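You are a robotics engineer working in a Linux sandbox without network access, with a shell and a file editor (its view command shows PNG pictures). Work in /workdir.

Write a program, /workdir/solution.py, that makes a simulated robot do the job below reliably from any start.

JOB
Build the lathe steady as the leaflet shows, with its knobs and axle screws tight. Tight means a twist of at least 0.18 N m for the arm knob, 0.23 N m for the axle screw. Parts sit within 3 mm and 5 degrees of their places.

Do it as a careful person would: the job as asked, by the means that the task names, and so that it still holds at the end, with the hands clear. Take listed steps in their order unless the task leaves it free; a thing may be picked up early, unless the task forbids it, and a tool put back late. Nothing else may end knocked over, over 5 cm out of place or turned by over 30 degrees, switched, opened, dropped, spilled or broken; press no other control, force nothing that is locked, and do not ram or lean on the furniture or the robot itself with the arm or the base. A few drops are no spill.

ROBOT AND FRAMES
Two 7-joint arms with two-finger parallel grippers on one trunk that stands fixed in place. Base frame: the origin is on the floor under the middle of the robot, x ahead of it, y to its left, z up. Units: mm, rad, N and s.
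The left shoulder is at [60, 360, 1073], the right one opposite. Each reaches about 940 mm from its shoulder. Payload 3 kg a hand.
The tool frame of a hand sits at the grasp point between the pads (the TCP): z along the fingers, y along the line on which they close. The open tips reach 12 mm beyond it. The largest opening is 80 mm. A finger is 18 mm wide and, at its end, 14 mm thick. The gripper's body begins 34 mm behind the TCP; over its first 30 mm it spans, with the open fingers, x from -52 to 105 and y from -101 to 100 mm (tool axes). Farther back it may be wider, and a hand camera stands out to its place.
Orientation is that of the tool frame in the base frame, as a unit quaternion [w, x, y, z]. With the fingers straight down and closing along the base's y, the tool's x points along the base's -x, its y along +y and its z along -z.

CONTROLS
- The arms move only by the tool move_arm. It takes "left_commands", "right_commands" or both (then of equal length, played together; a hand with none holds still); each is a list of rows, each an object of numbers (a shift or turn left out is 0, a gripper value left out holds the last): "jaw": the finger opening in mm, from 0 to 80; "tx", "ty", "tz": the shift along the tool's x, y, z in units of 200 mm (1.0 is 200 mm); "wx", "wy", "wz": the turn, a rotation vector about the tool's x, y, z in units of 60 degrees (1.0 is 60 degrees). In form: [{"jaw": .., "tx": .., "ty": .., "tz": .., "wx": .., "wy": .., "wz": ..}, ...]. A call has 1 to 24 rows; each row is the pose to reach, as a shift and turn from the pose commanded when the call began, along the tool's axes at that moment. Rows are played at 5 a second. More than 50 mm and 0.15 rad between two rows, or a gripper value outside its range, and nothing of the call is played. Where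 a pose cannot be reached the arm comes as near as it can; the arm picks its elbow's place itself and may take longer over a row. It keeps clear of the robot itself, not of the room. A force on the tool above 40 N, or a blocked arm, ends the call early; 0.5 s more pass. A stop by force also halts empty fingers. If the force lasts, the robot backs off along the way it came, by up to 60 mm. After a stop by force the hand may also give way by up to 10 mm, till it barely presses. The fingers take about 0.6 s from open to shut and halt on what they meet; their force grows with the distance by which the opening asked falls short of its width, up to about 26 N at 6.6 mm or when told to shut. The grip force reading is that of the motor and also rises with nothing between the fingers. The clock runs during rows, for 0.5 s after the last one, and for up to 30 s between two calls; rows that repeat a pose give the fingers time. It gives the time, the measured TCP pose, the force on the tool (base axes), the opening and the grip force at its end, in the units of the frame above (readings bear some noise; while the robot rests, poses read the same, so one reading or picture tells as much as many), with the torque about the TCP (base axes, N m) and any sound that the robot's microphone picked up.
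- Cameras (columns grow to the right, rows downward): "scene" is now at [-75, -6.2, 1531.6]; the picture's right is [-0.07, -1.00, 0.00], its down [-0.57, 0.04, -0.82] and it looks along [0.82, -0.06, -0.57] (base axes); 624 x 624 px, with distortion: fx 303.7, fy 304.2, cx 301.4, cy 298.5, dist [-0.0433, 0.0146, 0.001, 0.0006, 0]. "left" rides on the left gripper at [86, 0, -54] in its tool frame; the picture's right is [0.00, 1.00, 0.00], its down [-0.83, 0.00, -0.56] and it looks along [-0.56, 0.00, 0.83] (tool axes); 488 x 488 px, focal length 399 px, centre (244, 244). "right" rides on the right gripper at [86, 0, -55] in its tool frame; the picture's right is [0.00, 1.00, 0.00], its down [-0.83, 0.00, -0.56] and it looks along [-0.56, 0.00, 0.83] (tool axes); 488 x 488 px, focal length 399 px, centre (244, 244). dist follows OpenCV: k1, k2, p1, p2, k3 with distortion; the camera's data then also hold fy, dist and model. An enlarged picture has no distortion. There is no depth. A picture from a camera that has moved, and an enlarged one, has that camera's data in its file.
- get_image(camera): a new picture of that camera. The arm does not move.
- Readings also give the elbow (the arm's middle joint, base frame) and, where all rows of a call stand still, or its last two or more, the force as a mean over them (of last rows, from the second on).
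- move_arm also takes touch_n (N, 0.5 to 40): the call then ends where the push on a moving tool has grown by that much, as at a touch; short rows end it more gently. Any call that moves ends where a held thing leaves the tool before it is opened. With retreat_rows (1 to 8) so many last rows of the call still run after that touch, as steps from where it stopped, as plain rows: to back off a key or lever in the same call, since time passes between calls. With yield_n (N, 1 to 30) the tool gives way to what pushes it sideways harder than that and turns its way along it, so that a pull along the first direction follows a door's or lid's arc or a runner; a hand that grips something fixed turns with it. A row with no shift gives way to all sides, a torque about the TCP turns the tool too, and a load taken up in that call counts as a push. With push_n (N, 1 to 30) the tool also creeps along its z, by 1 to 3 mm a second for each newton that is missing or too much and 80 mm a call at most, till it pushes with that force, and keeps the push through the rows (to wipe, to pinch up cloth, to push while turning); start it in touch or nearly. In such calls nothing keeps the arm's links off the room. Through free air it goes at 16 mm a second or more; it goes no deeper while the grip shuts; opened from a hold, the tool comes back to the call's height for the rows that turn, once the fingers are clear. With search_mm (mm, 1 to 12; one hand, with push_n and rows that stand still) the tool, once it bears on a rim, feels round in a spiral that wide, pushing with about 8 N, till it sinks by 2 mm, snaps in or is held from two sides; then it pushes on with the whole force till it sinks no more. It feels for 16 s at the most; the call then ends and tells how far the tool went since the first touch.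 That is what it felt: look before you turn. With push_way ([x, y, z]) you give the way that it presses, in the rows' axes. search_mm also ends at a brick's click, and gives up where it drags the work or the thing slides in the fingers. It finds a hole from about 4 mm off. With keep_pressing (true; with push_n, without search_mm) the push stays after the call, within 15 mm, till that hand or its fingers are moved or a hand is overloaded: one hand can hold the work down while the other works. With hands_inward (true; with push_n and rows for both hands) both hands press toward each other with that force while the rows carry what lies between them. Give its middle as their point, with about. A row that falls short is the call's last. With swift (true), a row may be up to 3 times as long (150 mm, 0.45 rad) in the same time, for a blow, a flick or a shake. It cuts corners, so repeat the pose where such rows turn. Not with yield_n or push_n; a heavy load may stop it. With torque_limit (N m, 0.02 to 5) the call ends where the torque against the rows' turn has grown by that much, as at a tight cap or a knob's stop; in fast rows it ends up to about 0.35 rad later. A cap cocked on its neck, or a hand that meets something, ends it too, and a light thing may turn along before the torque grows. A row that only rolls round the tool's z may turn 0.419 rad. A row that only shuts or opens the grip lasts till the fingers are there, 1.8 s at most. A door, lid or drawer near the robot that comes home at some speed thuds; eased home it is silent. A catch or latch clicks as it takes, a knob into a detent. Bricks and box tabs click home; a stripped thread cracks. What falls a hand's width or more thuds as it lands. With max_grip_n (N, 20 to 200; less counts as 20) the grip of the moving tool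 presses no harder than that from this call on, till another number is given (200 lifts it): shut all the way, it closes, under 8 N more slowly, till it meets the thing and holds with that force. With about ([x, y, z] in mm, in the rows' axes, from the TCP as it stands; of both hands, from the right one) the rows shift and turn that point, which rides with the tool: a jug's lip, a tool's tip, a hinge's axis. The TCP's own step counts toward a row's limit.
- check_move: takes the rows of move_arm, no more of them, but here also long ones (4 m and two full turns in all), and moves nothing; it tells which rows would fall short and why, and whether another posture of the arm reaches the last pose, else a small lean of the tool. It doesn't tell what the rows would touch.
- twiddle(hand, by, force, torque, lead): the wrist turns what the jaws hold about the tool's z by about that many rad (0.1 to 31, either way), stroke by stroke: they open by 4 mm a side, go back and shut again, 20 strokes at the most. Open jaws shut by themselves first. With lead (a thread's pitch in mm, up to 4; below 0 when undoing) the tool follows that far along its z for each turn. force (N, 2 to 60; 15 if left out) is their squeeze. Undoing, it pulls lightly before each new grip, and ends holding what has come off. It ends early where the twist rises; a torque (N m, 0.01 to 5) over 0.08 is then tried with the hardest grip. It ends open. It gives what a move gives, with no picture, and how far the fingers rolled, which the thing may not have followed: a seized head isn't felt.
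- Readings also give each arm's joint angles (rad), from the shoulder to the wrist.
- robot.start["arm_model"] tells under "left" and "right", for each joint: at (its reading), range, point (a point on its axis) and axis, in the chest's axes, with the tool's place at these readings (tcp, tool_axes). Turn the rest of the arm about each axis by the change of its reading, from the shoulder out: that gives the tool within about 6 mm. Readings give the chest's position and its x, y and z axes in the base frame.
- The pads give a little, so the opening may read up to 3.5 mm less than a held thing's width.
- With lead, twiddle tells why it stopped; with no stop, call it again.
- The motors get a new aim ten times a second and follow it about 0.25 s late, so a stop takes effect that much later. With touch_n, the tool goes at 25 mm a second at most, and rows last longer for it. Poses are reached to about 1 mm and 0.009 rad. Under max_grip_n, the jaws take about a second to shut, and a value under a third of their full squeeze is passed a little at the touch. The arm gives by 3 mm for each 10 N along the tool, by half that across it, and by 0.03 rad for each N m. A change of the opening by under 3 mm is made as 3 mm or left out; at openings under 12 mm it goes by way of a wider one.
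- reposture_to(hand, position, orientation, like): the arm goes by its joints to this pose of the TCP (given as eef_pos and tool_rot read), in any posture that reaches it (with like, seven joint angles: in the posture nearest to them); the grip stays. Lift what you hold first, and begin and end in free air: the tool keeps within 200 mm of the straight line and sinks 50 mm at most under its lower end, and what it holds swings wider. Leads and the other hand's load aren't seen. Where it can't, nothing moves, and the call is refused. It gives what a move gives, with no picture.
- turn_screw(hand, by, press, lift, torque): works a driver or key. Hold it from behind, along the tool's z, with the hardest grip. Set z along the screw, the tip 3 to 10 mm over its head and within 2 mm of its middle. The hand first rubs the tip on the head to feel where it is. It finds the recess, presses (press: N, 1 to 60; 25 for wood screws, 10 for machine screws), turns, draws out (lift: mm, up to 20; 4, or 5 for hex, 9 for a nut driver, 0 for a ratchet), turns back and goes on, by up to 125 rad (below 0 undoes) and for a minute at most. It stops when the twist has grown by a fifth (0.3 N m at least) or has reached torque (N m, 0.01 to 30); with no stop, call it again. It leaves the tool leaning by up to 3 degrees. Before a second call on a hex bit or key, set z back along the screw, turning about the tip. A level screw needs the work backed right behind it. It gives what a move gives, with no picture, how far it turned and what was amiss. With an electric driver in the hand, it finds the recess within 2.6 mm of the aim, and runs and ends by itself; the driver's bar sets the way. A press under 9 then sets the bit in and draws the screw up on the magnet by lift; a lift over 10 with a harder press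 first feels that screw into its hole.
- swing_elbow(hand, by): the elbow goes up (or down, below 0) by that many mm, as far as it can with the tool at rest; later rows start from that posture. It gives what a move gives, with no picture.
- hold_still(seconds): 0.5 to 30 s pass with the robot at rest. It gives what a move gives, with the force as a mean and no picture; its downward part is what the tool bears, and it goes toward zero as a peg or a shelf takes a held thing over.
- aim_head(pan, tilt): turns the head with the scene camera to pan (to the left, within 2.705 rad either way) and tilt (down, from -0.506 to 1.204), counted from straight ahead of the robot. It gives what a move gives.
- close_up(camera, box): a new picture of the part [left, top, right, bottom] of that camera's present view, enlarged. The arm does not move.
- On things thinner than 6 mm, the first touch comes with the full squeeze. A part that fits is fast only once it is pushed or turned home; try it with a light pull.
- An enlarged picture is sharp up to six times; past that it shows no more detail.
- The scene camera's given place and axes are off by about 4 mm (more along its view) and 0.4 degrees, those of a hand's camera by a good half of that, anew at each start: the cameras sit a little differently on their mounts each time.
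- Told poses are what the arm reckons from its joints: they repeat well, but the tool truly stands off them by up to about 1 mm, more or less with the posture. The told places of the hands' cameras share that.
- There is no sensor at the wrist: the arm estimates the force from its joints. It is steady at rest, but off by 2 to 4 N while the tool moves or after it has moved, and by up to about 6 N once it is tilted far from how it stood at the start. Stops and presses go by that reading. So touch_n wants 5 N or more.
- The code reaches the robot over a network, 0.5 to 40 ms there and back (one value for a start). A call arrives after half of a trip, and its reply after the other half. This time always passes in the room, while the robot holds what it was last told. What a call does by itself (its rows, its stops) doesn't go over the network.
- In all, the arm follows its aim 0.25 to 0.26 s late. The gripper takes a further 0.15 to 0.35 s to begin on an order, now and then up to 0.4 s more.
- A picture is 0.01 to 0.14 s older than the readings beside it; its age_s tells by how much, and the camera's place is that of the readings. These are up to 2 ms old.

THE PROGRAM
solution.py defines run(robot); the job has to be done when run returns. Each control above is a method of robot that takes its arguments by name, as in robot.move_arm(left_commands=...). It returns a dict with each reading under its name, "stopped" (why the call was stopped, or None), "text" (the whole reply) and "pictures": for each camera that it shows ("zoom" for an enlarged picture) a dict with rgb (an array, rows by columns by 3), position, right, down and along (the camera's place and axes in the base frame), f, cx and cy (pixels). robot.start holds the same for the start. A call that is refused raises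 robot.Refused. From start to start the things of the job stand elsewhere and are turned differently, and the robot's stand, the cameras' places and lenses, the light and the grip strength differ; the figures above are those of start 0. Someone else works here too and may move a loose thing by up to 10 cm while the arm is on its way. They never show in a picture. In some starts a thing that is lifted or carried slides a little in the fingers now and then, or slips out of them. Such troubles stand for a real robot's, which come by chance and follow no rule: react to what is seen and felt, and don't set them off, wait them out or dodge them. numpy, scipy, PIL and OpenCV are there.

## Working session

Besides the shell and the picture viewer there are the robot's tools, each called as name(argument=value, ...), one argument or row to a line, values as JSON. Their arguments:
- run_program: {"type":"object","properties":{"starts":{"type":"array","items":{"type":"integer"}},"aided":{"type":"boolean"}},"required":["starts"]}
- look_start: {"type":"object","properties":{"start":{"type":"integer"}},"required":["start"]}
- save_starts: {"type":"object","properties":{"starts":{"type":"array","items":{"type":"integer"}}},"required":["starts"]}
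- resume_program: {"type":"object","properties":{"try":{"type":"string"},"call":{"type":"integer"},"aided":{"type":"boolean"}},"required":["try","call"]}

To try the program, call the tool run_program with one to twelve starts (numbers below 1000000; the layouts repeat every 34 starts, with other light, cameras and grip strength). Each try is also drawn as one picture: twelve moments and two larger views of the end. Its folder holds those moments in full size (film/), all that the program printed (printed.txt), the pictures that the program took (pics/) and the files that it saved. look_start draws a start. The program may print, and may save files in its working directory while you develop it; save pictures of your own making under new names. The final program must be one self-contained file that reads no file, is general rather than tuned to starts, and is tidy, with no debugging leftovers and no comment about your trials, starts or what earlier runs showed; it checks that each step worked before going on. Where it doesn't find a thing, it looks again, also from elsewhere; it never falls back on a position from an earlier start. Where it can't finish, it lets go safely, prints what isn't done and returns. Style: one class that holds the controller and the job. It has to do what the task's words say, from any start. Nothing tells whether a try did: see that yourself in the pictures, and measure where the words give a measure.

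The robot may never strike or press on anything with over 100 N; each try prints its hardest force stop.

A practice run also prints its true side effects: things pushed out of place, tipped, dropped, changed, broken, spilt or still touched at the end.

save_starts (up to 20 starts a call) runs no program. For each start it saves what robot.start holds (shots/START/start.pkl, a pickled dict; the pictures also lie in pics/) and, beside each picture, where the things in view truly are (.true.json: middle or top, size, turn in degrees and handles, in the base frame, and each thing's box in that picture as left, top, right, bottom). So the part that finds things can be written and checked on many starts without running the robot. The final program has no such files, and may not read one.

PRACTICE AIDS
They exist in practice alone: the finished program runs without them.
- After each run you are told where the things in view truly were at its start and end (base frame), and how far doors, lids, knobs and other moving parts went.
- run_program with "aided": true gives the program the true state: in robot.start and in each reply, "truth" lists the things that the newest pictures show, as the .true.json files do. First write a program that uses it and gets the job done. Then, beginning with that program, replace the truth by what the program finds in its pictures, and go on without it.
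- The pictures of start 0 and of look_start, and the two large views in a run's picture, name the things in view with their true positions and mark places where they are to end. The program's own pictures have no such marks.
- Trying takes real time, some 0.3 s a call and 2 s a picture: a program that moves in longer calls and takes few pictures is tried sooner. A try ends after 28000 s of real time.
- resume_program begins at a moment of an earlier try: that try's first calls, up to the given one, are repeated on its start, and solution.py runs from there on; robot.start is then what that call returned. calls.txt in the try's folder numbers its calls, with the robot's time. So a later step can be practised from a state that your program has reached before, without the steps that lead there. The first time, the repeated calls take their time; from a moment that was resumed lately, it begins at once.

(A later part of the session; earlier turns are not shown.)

View /workdir/pics/m.png

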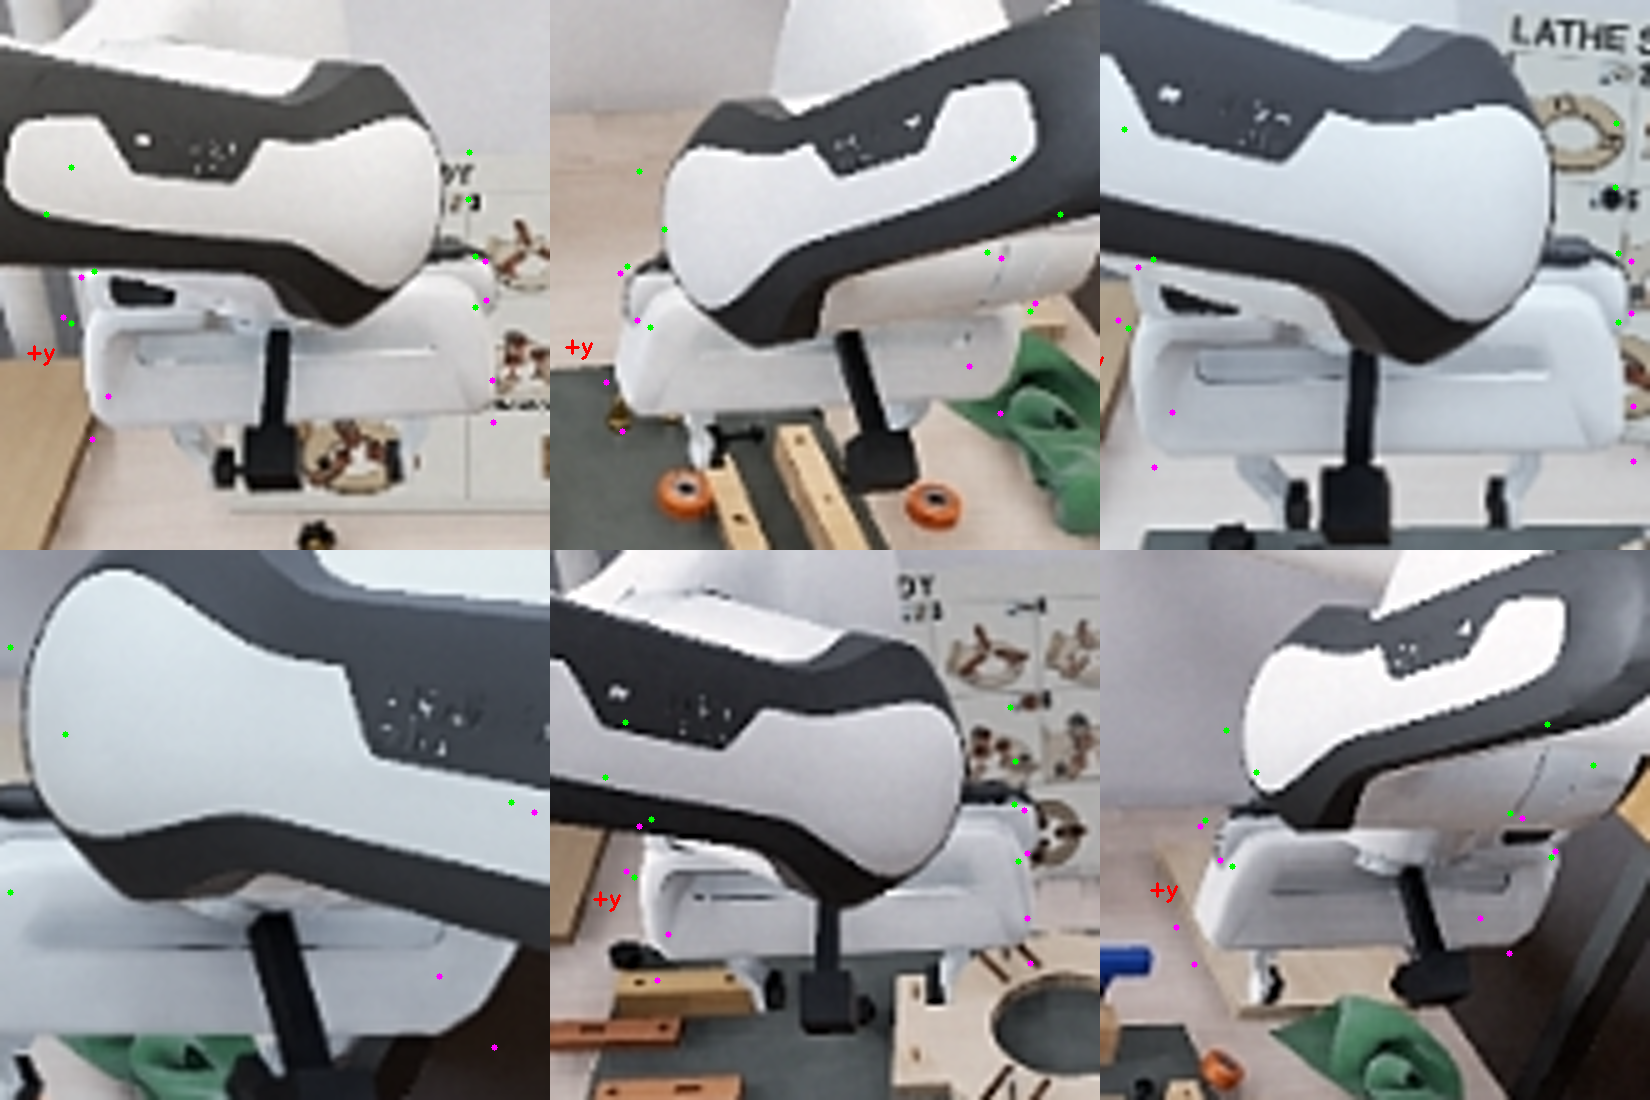

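```bash
cd /workdir && wc -l src/*.py && cat mk.sh
```

```text
   177 src/a_geo.py
    77 src/b_models.py
   252 src/c_fit.py
   129 src/d_space.py
   307 src/e_find.py
   375 src/f_plan.py
  1041 src/g_ctrl.py
  2358 total
cat src/[a-g]_*.py devtail.py $1 > solution.py
```

```bash
cd /workdir && sed -n 1,520p src/g_ctrl.py
```

```text
# ---------------------------------------------------------------- the robot at work

BENCH_LEVEL, SURVEY_HEIGHT, HOVER = 749.0, 1210.0, 55.0
PARKED = {hand: tool_pose([500, 420 * side, 1040], 0) for hand, side in SIDES.items()}
LOOKING_DOWN = np.array([[0, -1, 0], [-1, 0, 0], [0, 0, -1.0]])
STATIONS = (("left", 65), ("left", 260), ("left", 455), ("right", -520), ("right", -325), ("right", -130))
TILES = [[left, top, left + 174, top + 174] for top in (0, 174) for left in (70, 244)]
ROW_KEYS = ("tx", "ty", "tz", "wx", "wy", "wz")
ORDER = ("foot", "arm", "washer", "knob", "axle", "wheel", "screw")
THREAD_START = {"knob": 6.2, "screw": 4.5}
WIGGLE = ((1, 0), (2, 0), (2, 0), (0, 0), (-2, 0), (-2, 0), (-1, 2), (1, 2), (1, 0), (1, -2), (-1, -2), (0, 0), (0, 0), (0, 0))
PECKS = ((0, 0), (1.8, 0), (-1.8, 0), (0, 1.7), (0, -1.7), (3.6, 0), (-3.6, 0))
SETBACKS = (RuntimeError, ValueError, LookupError, cv2.error)
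PITCH, KNOB_TORQUE, SCREW_TORQUE, STROKE = 1.0, 0.3, 0.33, deg(300)


class Builder:
    """Drives the robot and keeps what is known about the bench. A step that goes wrong raises RuntimeError."""

    def __init__(self, robot):
        self.robot, self.state, self.cameras = robot, robot.start, {}
        for hand in HANDS:
            picture = robot.start["pictures"][hand]
            left, _, right = np.linalg.svd(np.c_[picture["right"], picture["down"], picture["along"]])
            self.cameras[hand] = Bag(frame=inverse(self.tool(hand)) @ pose(picture["position"], left @ right),
                                     f=picture["f"], centre=np.array([picture["cx"], picture["cy"]]) - 0.5)
        self.bench = np.full(MAP_SIZE, BENCH_LEVEL + 130, np.float32)
        self.table = self.board = self.ring = self.home = self.key = self.held = self.attempt = self.unchecked = None
        self.loose, self.fitted, self.snug, self.tight = [], {}, set(), set()
        self.flops, self.phantoms, self.resets, self.unsure = [], [], [], False

    # ------------------------------------------------------------ moving

    def call(self, control, **arguments):
        reply = getattr(self.robot, control)(**arguments)
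        if "left_eef_pos" in reply:
            self.state = reply
        return reply

    def tool(self, hand):
        rotation = Rotation.from_quat(np.roll(self.state[hand + "_tool_rot"], -1))
        return pose(self.state[hand + "_eef_pos"], rotation.as_matrix())

    def jaw(self, hand):
        return self.state[hand + "_gripper_width"]

    def roll(self, hand):
        return self.state[hand + "_joint angles"][6]

    def move(self, hand, rows, **options):
        """Plays rows. Gives the reason if they were cut short."""
        return self.call("move_arm", **{hand + "_commands": rows}, **options)["stopped"]

    def play(self, hand, frames, jaw=None, **options):
        """Moves a hand through poses. Gives the reason if it was stopped."""
        frames = [row for before, frame in zip([self.tool(hand), *frames], frames) for row in line(before, frame)]
        for first in range(0, len(frames), 24):
            steps = inverse(self.tool(hand)) @ np.array(frames[first:first + 24])
            rows = [dict(zip(ROW_KEYS, np.r_[step[:3, 3] / 200, turn_vector(step[:3, :3]) / deg(60)].tolist()),
                         **({} if jaw is None else {"jaw": float(jaw)})) for step in steps]
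            stopped = self.move(hand, rows, **options)
            if stopped:
                return stopped
        return None

    def glide(self, hand, target, step=45.0, settle=0, **options):
        """Moves a hand in a straight line, in rows of at most `step`, and rests there for `settle` rows."""
        return self.play(hand, line(self.tool(hand), target, step) + [target] * settle, **options)

    def set_jaw(self, hand, opening):
        for _ in range(2):
            if not self.move(hand, [{"jaw": float(opening)}] * 2):
                break

    def lower(self, hand, target, touch=10.0, stages=((25, 15), (8, 4), (0, 1.5)), up=UP):
        """Goes down to a pose in stages (height, step), which evens out the arm's errors.

        Gives the height at which the tool ends, which is more than zero after a touch.
        """
        for height, step in stages:
            if self.glide(hand, shifted(target, up * height), step, touch_n=touch):
                break
        return (self.tool(hand) - target)[:3, 3] @ up

    def withdraw(self, hand, height=HOVER, up=UP):
        """Goes straight up: slowly at first, and at rest in the end."""
        start = self.tool(hand)
        heights = [*np.arange(4, 13, 4), *np.linspace(12, height, int(height / 20) + 2)[1:], height, height]
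        return self.play(hand, [shifted(start, up * rise) for rise in heights])

    def tangled(self, hand):
        """Whether an arm's joints stand otherwise than they would with the elbow up."""
        return abs(self.roll(hand) - posture(hand, self.tool(hand))[2]) > 0.4

    def untangle(self, hand):
        """Brings an arm that has run into its joint limits back to the posture in which it began."""
        if self.tangled(hand) or not np.isfinite(strain(hand, self.tool(hand))):
            self.glide(hand, shifted(self.tool(hand), UP * max(0, BENCH_LEVEL + 260 - self.tool(hand)[2, 3])))
            self.call("reposture_to", hand=hand, position=PARKED[hand][:3, 3].tolist(),
                      orientation=np.roll(Rotation.from_matrix(PARKED[hand][:3, :3]).as_quat(), 1).tolist(),
                      like=self.robot.start[hand + "_joint angles"])

    def travel(self, hand, target, jaw=None):
        """Takes a hand to a pose, over everything that stands in between. The other hand makes room."""
        other = HANDS[hand == "left"]
        if target is not PARKED[hand] and np.linalg.norm((self.tool(other) - PARKED[other])[:3, 3]) > 30:
            self.travel(other, PARKED[other])
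        if self.tangled(hand):
            self.call("swing_elbow", hand=hand, by=300)
        start, body = self.tool(hand), [HAND, fingers(0, np.ceil(max(self.jaw(hand), jaw or 0)), 9)]
        if self.holds(hand):
            body.append(apply(self.held.part, MODELS[self.held.kind].skin))
        floor = np.maximum(widen(self.heights(), 10), BENCH_LEVEL + 20)
        for level in np.arange(min(start[2, 3], target[2, 3]), 1200, 15):
            first, last = (shifted(frame, UP * max(0, level - frame[2, 3])) for frame in (start, target))
            path = sweep(hand, first, last, self.roll(hand))
            if headroom(floor, path, np.vstack(body)).min() > 10:
                break
        else:
            first, last = start, target
            path = sweep(hand, first, last, self.roll(hand))
        stopped = first[2, 3] > start[2, 3] and self.glide(hand, first)
        stopped = stopped or self.play(hand, [*path[4::4], last, last], jaw)
        stopped = stopped or last[2, 3] > target[2, 3] and self.glide(hand, target, settle=2)
        miss = inverse(self.tool(hand)) @ target
        if stopped or np.linalg.norm(miss[:3, 3]) > 8 or np.linalg.norm(turn_vector(miss[:3, :3])) > 0.08:
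            raise RuntimeError(f"the {hand} hand did not get where it was sent ({stopped or 'out of reach'})")

    # ------------------------------------------------------------ what stands where

    def holds(self, hand):
        return self.held is not None and self.held.hand == hand

    def ground(self):
        """Height map of all that a loose part can lie on."""
        return self.bench if self.board is None else build_up(self.bench, solids_of(self.steady()))

    def steady(self, ring=None):
        """The ring and the parts on it, where they are or with the ring in another pose."""
        ring = self.ring if ring is None else ring
        return [Bag(kind="ring", pose=ring)] + [Bag(kind=kind, pose=ring @ frame) for (kind, _), frame in self.fitted.items()]

    def heights(self, *without):
        """Height map of everything but these things and what is held."""
        skipped = {id(thing) for thing in (*without, self.held and self.held.thing, None)}
        return build_up(self.ground(), solids_of(thing for thing in [*self.loose, self.key] if id(thing) not in skipped))

    def forget(self, thing):
        self.loose = [other for other in self.loose if other is not thing]

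    def bias(self, tools):
        """A cost for tool poses like those that have failed."""
        return sum(6.0 * ((np.linalg.norm((tools - flop)[:, :3, 3], axis=1) < 20)
                          & (np.linalg.norm((tools - flop)[:, :3, :3], axis=(1, 2)) < 0.45)) for flop in self.flops)

    # ------------------------------------------------------------ looking

    def look(self, hand, box=None, screen=None):
        """A shot from a hand's camera, of its whole view or of a box in it."""
        reply = self.call("close_up", camera=hand, box=box) if box else self.call("get_image", camera=hand)
        picture, tool = reply["pictures"]["zoom" if box else hand], self.tool(hand)
        blinds = finger_blocks(self.jaw(hand))
        if self.holds(hand):
            blinds += [placed(self.held.part, solid) for solid in MODELS[self.held.kind].solids]
        image = np.asarray(picture["rgb"], np.float32)
        return Bag(frame=tool @ self.cameras[hand].frame, f=picture["f"], image=image, size=np.array(image.shape[1::-1]),
                   centre=np.array([picture["cx"], picture["cy"]]) - 0.5, tool=tool, jaw=self.jaw(hand),
                   blinds=[placed(tool, solid) for solid in blinds], screen=screen)

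    def box_around(self, hand, point, radius):
        """The box in a hand's view around a point that is given in the tool's frame."""
        camera = self.cameras[hand]
        side = int(2 * camera.centre[0] + 1)
        half = int(np.clip(radius * scale_at(camera, point), side / 12, side / 2))
        middle = np.clip(project(camera, point), half, side - half).astype(int)
        return [*(middle - half).tolist(), *(middle + half).tolist()]

    def look_down_from(self, hand, x, y):
        """Holds a hand's camera high over a place, looking straight down and turned no more than the wrist needs."""
        tools = np.array([pose([x, y, SURVEY_HEIGHT], turn(UP * yaw) @ LOOKING_DOWN) @ inverse(self.cameras[hand].frame)
                          for yaw in deg([0, 8, -8, 16, -16, 24, -24, 32, -32])])
        self.travel(hand, tools[np.isfinite(strain(hand, tools)).argmax()], 80)

    def seek_ring(self):
        """Finds the ring anywhere on the bench."""
        for hand, x, y in (("right", 690, -100), ("left", 690, 100), ("right", 690, -300), ("left", 620, 0)):
            self.look_down_from(hand, x, y)
            found = find_ring(self.look(hand), assembly(self.fitted), BENCH_LEVEL)
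            if found.match > 0.45:
                self.ring = found.pose if self.board is None else shifted(found.pose, UP * (self.ring - found.pose)[2, 3])
                return
        raise RuntimeError("the ring is not in sight")

    def calibrate(self, hand):
        """Measures how a camera sits on its hand, from two opposite views of the ring."""
        outward = (self.ring[:3, 3] - SHOULDERS[hand]) * [1, 1, 0]
        spot, fits = self.ring[:3, 3] + UP * 190 - unit(outward) * max(0, np.linalg.norm(outward) - 750), []
        for yaw, jaw in ((90, 70), (-90, 20)):
            self.travel(hand, tool_pose(spot, bearing(outward) + SIDES[hand] * deg(yaw)), jaw)
            shot, found = self.look(hand), Bag(pose=self.ring)
            for reach in (8, 2):
                found = fit([shot], MODELS["ring"].layers, found.pose, [4, 4, 4, 0.01, 0.01, 0.01], reach)
            if found.match < 0.45:
                raise RuntimeError("the ring is not where it was seen")
            fits.append(found)
        result = calibrate(fits, self.cameras[hand].frame)
        if np.linalg.norm((result.mount - self.cameras[hand].frame)[:3, 3]) > 10:
            raise RuntimeError(f"the {hand} camera could not be calibrated")
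        self.cameras[hand].frame = result.mount
        self.ring = level_pose(result.ring[:3, 3], bearing(result.ring[:3, 0]))

    def tour(self, stations, shift=(0, 0)):
        """Enlarged shots straight down from stations along the bench."""
        found = []
        for hand, y in stations:
            self.look_down_from(hand, self.home[0, 3] - 80 + shift[0], self.home[1, 3] + 12 + y + shift[1])
            found.append([self.look(hand, box) for box in TILES])
        return found

    def stations_near(self, *frames):
        return [(hand, y) for hand, y in STATIONS if any(abs(self.home[1, 3] + 12 + y - frame[1, 3]) < 190 for frame in frames)]

    def get_bearings(self):
        """Calibrates the cameras and finds the ring, the board, the key and the loose parts."""
        self.seek_ring()
        for hand in ("right", "left"):
            self.calibrate(hand)
        self.home = self.ring
        stations = self.tour(STATIONS)
        tiles = sum(stations, [])
        self.board = board = fit_board(tiles, self.ring @ level_pose([-12.5, 0, 0], np.pi / 2))
        self.bench = bench_heights(table_heights(board), board)
        stand = board @ level_pose(KEY_BLOCK * [1, 1, 0] + UP * 2, np.pi / 2)
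        self.key = Bag(kind="key", pose=fit_key(tiles, board, stand).pose, stowed=True)
        self.table = build_up(table_heights(board), [solid for view in self.take_stock(stations) for solid in cloth_solids(view)])
        self.bench = bench_heights(self.table, board)

    def review(self, *frames):
        """Shots of the bench around some poses, or of all of it if they show that the board has slid."""
        stations = self.tour(self.stations_near(*frames))
        corners = MODELS["board"].solids[0].cloud
        if np.abs(apply(fit_board(sum(stations, []), self.board), corners) - apply(self.board, corners)).max() > 2.5:
            stations = self.tour(STATIONS)
            moved = fit_board(sum(stations, []), self.board) @ inverse(self.board)
            self.board, self.key.pose = moved @ self.board, moved @ self.key.pose
            self.bench = bench_heights(self.table, self.board)
        return stations

    def take_stock(self, stations):
        """Checks the loose parts that these shots show and looks for those that are missing. Gives the plan views."""
        tiles, ground = sum(stations, []), self.ground()
        screen, relief = build_up(ground, solids_of([self.key])), terrain(ground)
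        for tile in tiles:
            tile.screen, tile.tones = screen, tones(tile, ground, self.board[2, 3])
        views = [mosaic(shots, self.board[2, 3] + 6) for shots in stations]
        for thing in list(self.loose):
            if any(in_view(tile, centre_of(thing), -1) for tile in tiles):
                seen = examine(thing.kind, facing(tiles, centre_of(thing)), thing.pose, relief, 4)
                self.forget(thing)
                self.loose += [seen] * (seen.merit > 0.55)
        fixed = [solid for solid in solids_of([self.key, *self.steady()]) if not solid.bore]
        racks = [placed(self.board, solid) for solid in MODELS["board"].solids[1:]]
        for (known, strict), kind in product(((fixed + racks, True), (fixed, False)), COUNTS):
            if self.missing(kind):
                found = find_parts(kind, self.missing(kind), tiles, views, relief, known + solids_of(self.loose), self.phantoms)
                self.loose += [thing for thing in found if thing.merit > SURE[kind] or not strict]
        return views

    def missing(self, kind):
        return COUNTS[kind] - sum(thing.kind == kind for thing in self.loose + self.steady())

    def inspect(self, thing):
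        """Keeps a doubtful find only if it is seen again from straight above."""
        centre = centre_of(thing)
        hand = HANDS[int(centre[1] < 0)]
        self.look_down_from(hand, min(centre[0], 760), centre[1])
        seen = self.recognise(hand, thing, self.box_around(hand, apply(inverse(self.tool(hand)), centre), 100))
        if seen and seen.merit > SURE[thing.kind] - 0.1:
            thing.pose, thing.merit = seen.pose, max(seen.merit, SURE[thing.kind])
        else:
            self.forget(thing)
            self.phantoms.append(thing)

    def search_for(self, kind):
        """Looks the bench over, from more and more places, till a loose part of a kind is known."""
        for shift in (None, (70, -40), (0, 0), (-70, 95)):
            if shift:
                self.take_stock(self.tour(STATIONS, shift))
            for thing in [thing for thing in self.loose if thing.kind == kind and thing.merit < SURE[kind]]:
                self.inspect(thing)
            if any(thing.kind == kind for thing in self.loose):
                return
        self.phantoms = []
        raise RuntimeError(f"no {kind} is in sight")

    def sight_ring(self, hand):
        """The fit of the ring, which may have been dragged or turned, from where a hand is."""
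        shot, layers, doubt = self.look(hand, screen=self.heights()), assembly(self.fitted), [3, 3, 0.1, 0, 0, 0.03]
        best = fit([shot], layers, self.ring, doubt, 4)
        for guess in level_guesses(shot, layers, self.ring, self.tool(hand)[:3, 3]) if best.match < 0.8 else []:
            found = fit([shot], layers, guess, doubt, 4)
            best = found if found.match > best.match + 0.04 else best
        return Bag(pose=best.pose, match=best.match, shot=shot)

    def see_ring(self, hand):
        """Corrects the ring's pose from where a hand is. Gives the shot."""
        found = self.sight_ring(hand)
        if found.match < 0.45:
            raise RuntimeError("the ring is not where it was")
        self.ring = found.pose
        return found.shot

    def see_seated(self, hand, kind, index):
        """Corrects the poses of the ring and of a part on it from where a hand is. Gives whether the part is there."""
        shot, shape, frame = self.see_ring(hand), MODELS[kind], self.fitted[kind, index]
        shot.screen = build_up(self.bench, solids_of(Bag(kind=key[0], pose=self.ring @ other)
                                                     for key, other in self.fitted.items() if key[1] != index))
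        if kind == "arm":
            return self.see_arm(shot, index)
        expected = self.seat_in(shot, kind, index) @ frame
        doubt = [0.5, 0.5, 2, 0, 0, 0.15] if kind in THREAD_START else [3, 3, 0.1, 0, 0, 0.1]
        starts = [level_pose(UP * z, deg(spin)) for spin in (0, 20, 40) for z in (0, 3)] if kind == "knob" else [np.eye(4)]
        found = best_of(fit([shot], shape.layers, expected @ start, doubt, 3, shape.middle) for start in starts)
        if found.match < 0.45 or np.linalg.norm((found.pose - expected)[:2, 3]) > 2.5:
            return False
        if kind in THREAD_START:
            moved = frame @ inverse(expected) @ found.pose
            self.fitted[kind, index] = level_pose(np.r_[frame[:2, 3], moved[2, 3]], bearing(moved[:3, 0]))
        if kind == "wheel":
            self.fitted[kind, index] = shifted(frame, (inverse(self.ring) @ found.pose - frame)[:3, 3] * [1, 1, 0])
        if kind in ("washer", "knob"):
            self.see_arm(shot, index)
        return True

    def see_arm(self, shot, index):
        """Corrects the pose of an arm, which slides and swings till it is clamped. Gives whether it is there."""
        arm, focus = self.fitted["arm", index], (*seat_of("washer", index, self.fitted)[:2, 3], 100)
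        around, own = (assembly(self.fitted, lambda key: (key == ("arm", index)) == muted) for muted in (True, False))
        found = fit([shot], around, self.ring, [1.5, 1.5, 0, 0, 0, 0.01], 3, focus=focus)
        ring = found.pose if found.match > 0.5 else self.ring
        found = best_of(fit([shot], own, ring @ pose(arm[:3, 0] * slide), [3, 3, 0.1, 0, 0, 0.1], 3, arm[:3, 3])
                        for slide in (0, -6, 6))
        moved = inverse(ring) @ found.pose @ arm
        there = found.match > 0.55 and abs((inverse(arm) @ moved)[1, 3]) < 2
        if there:
            self.fitted["arm", index] = moved
        return there

    def seat_in(self, shot, kind, index):
        """The ring's pose as the surroundings of one seat show it."""
        focus = (*seat_of(kind, index, self.fitted)[:2, 3], 60 if kind in BARS else 30)
        found = fit([shot], assembly(self.fitted), self.ring, [0.7, 0.7, 0, 0, 0, 0], 1.5, focus=focus)
        return found.pose if found.match > 0.5 and found.seen > 30 else self.ring

    def recognise(self, hand, thing, box=None):
        """The fit of a loose part from where a hand is, or None if its place is hidden from there."""
        kind, ground = thing.kind, self.ground()
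        shot, relief = self.look(hand, box, self.heights(thing)), terrain(ground)
        if in_sight(shot, apply(thing.pose, MODELS[kind].skin)).mean() < 0.3:
            return None
        shot.tones = tones(shot, ground, self.board[2, 3])
        seen = examine(kind, [shot], thing.pose, relief, 5)
        if seen.merit < 0.6:
            rotations = attitudes(kind, [0] if kind in (*DISCS, "knob") else [], 20) + [thing.pose[:3, :3]]
            seen = max(seen, identify(kind, [shot], centre_of(thing), rotations, relief), key=lambda found: found.merit)
        return seen

    def see_loose(self, hand, thing):
        """Corrects a loose part's pose from where a hand is, unless it is hidden from there."""
        seen = self.recognise(hand, thing)
        if seen and seen.merit < (0.3 if thing.kind == "screw" else 0.4):
            self.forget(thing)
            self.phantoms.append(thing)
            raise RuntimeError(f"the {thing.kind} is not where it was")
        thing.pose = (seen or thing).pose

    def see_held(self):
        """Checks the grip and measures how the part lies in the fingers, in which it may have slid or swung."""
        held = self.check_grip()
        shape, grasped = MODELS[held.kind], apply(inverse(held.part), UP * 5)
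        size = np.ptp(shape.skin, axis=0).max()
        shot = self.look(held.hand, self.box_around(held.hand, apply(held.part, shape.middle), 10 + size / 2))
        shot.frame, shot.blinds = self.cameras[held.hand].frame, finger_blocks(shot.jaw)
        best = fit([shot], shape.layers, held.part, held.grip.doubt, 4, grasped)
        swings = {"key": sorted(range(-75, 76, 15), key=abs), "screw": ()}.get(held.kind, (0, 12, -12))
        for angle, slide in product(swings, (0, 6)):
            if best.match < (0.8 if held.kind in DISCS else 0.6):
                start = turned(shifted(held.part, UP * slide), [0, deg(angle), 0], UP * 5)
                found = fit([shot], shape.layers, start, [3, 0.3, 3, 0.01, 0.12, 0.01], 4 + size / 15, grasped)
                best = found if found.match > max(best.match + 0.12, 0.6) and found.seen > 40 else best
        if best.match > 0.4:
            held.part = best.pose

    # ------------------------------------------------------------ taking and setting down

    def check_grip(self):
        held = self.held
        if not held.grip.reading[0] < self.jaw(held.hand) < held.grip.reading[1]:
            self.held = None
            self.set_jaw(held.hand, max(held.origin.opening, self.jaw(held.hand)))
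            raise RuntimeError(f"the {held.kind} is not in the fingers")
        return held

    def seize(self, thing, stance, tool, up=UP):
        """Goes down to a tool pose and closes the fingers on a thing."""
        hand, grip = stance.hand, stance.grip
        if self.lower(hand, tool, up=up) > 2.5:
            raise RuntimeError(f"the hand was stopped on its way down to the {thing.kind}")
        self.set_jaw(hand, 0)
        self.held = Bag(thing=thing, kind=thing.kind, hand=hand, grip=grip, part=grip.part,
                        origin=Bag(hand=hand, grip=grip, tool=tool, opening=stance.opening))
        self.check_grip()

    def release(self, opening, up=UP):
        """Lets go and draws back."""
        hand, self.held = self.held.hand, None
        self.set_jaw(hand, opening)
        if self.withdraw(hand, up=up):
            raise RuntimeError("the hand was caught as it drew back")

    def adapted(self, stance, thing, frame, part):
        """A stance made to suit a part's pose on the bench and its pose in the hand, or None if there is no room for that.

        The hand turns along with the part if it can; else it only shifts.
        """
        middle, planned = MODELS[thing.kind].middle, stance.tool
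        turning = nearest_twin(thing.kind, frame, planned @ part) @ inverse(part)
        shifting = shifted(planned, apply(frame, middle) - apply(planned @ part, middle))
        if np.abs(apply(turning, fingers(0, 40, 99)) - apply(planned, fingers(0, 40, 99))).max() < 1.5:
            return changed(stance, tool=turning)
        room, swung = margins(self.heights(thing)), np.linalg.norm(turn_vector(turning[:3, :3].T @ planned[:3, :3]))
        for tool, fair in ((turning, angle_between(turning[:3, 2], planned[:3, 2]) < 0.2), (shifting, swung < 0.15)):
            cost, opening = tightness(room, tool[None], stance.grip.width)
            if fair and np.isfinite(cost[0] + strain(stance.hand, tool)):
                return changed(stance, tool=tool, opening=opening[0])
        return None

    def pick(self, thing, planned):
        """Lifts a loose part. Does not, and gives False, if a closer look shows that it lies too differently."""
        hand, kind, self.attempt = planned.hand, thing.kind, planned.tool
        self.travel(hand, shifted(planned.tool, UP * HOVER), planned.opening)
        self.see_loose(hand, thing)
        stance = self.adapted(planned, thing, thing.pose, planned.grip.part)
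        if not stance:
            return False
        tool = stance.tool
        if abs(stance.opening - self.jaw(hand)) > 2 or np.linalg.norm((tool - planned.tool)[:3]) > 4:
            self.travel(hand, shifted(tool, UP * HOVER), stance.opening)
        self.seize(thing, stance, tool)
        if self.withdraw(hand):
            raise RuntimeError(f"the {kind} did not come away")
        self.check_grip()
        return True

    def set_down(self, stance):
        """Sets the held part down on the bench."""
        held, rest, self.attempt = self.held, stance.tool @ stance.grip.part, stance.tool
        self.travel(held.hand, shifted(stance.tool, UP * HOVER))
        self.see_held()
        height = self.lower(held.hand, (self.adapted(stance, held.thing, rest, held.part) or stance).tool, 8.0)
        if height > 6 and stance is not held.origin:
            raise RuntimeError(f"the place for the {held.kind} is not free")
        held.thing.pose = lowered(held.kind, self.tool(held.hand) @ held.part, terrain(self.ground()))
        self.release(stance.opening)

    def push(self, thing, push):
        """Pushes or drags a loose part along with the shut fingers and looks where it ends."""
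        hand, before, self.attempt = push.hand, centre_of(thing), push.tool
        self.travel(hand, shifted(push.tool, UP * HOVER), 0)
        self.see_loose(hand, thing)
        if np.linalg.norm(centre_of(thing) - before) < 3:
            height = self.lower(hand, push.tool, 6.0, ((25, 15), (12, 4), (-push.spare, 1.5)))
            if height > (9 if push.on_top else 1.5):
                raise RuntimeError(f"the hand was stopped on its way down to the {thing.kind}")
            if push.on_top:
                start, end = (shifted(tool, UP * max(height - 3, -push.spare)) for tool in (push.tool, push.end))
                self.play(hand, [start, start, *line(start, end, 3)])
            else:
                self.glide(hand, push.end, 4, touch_n=10)
                self.glide(hand, shifted(self.tool(hand), unit((push.tool - push.end)[:3, 3]) * 6))
            self.withdraw(hand)
            self.flops.append(push.tool)
            self.take_stock(self.review(push.end))

    def shift(self, plan):
        """Brings a loose part to another place on the bench."""
        if hasattr(plan, "push"):
            self.push(plan.thing, plan.push)
        elif self.pick(plan.thing, plan.pick):
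            self.set_down(plan.put)

    # ------------------------------------------------------------ choosing what to do

    def picks(self, thing, choices, room, hands=HANDS):
        """The ways to take a thing with one of some grips, or with none given by pinching it, for each hand that has any."""
        frames, choices = (thing.pose[None], pinches(thing)) if choices is None else (twins(thing.kind, thing.pose), choices)
        found = {hand: stances(hand, frames, choices, room, 0.0, self.bias) for hand in hands}
        return {hand: picks for hand, picks in found.items() if picks}

    def pick_cost(self, thing, choices, room, hands=HANDS):
        return min((pick.cost + pick.grip.cost for picks in self.picks(thing, choices, room, hands).values()
                    for pick in picks.values()), default=np.inf)

    def plan_direct(self, thing, goals, room):
        """The best plan that takes a thing with one grip to one of the goals, which are stances by hand."""
        return cheapest(plan for goal in goals for hand, puts in goal.items()
                        for picks in self.picks(thing, [put.grip for put in puts.values()], room, [hand]).values()
                        for plan in pairings(picks, puts))

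    def plan_detour(self, thing, tilts, sequel, hands=HANDS, reach=800, keep_out=(), pinch=False):
        """The best plan that sets a thing down, with the first of the tilts that serves, within reach of one of the hands.

        sequel(thing, room) is the cost of going on from there.
        """
        heights = self.heights(thing)
        room = margins(heights)
        picks = {hand: varied(own) for hand, own in self.picks(thing, None if pinch else grips(thing.kind), room).items()}
        if not picks:
```

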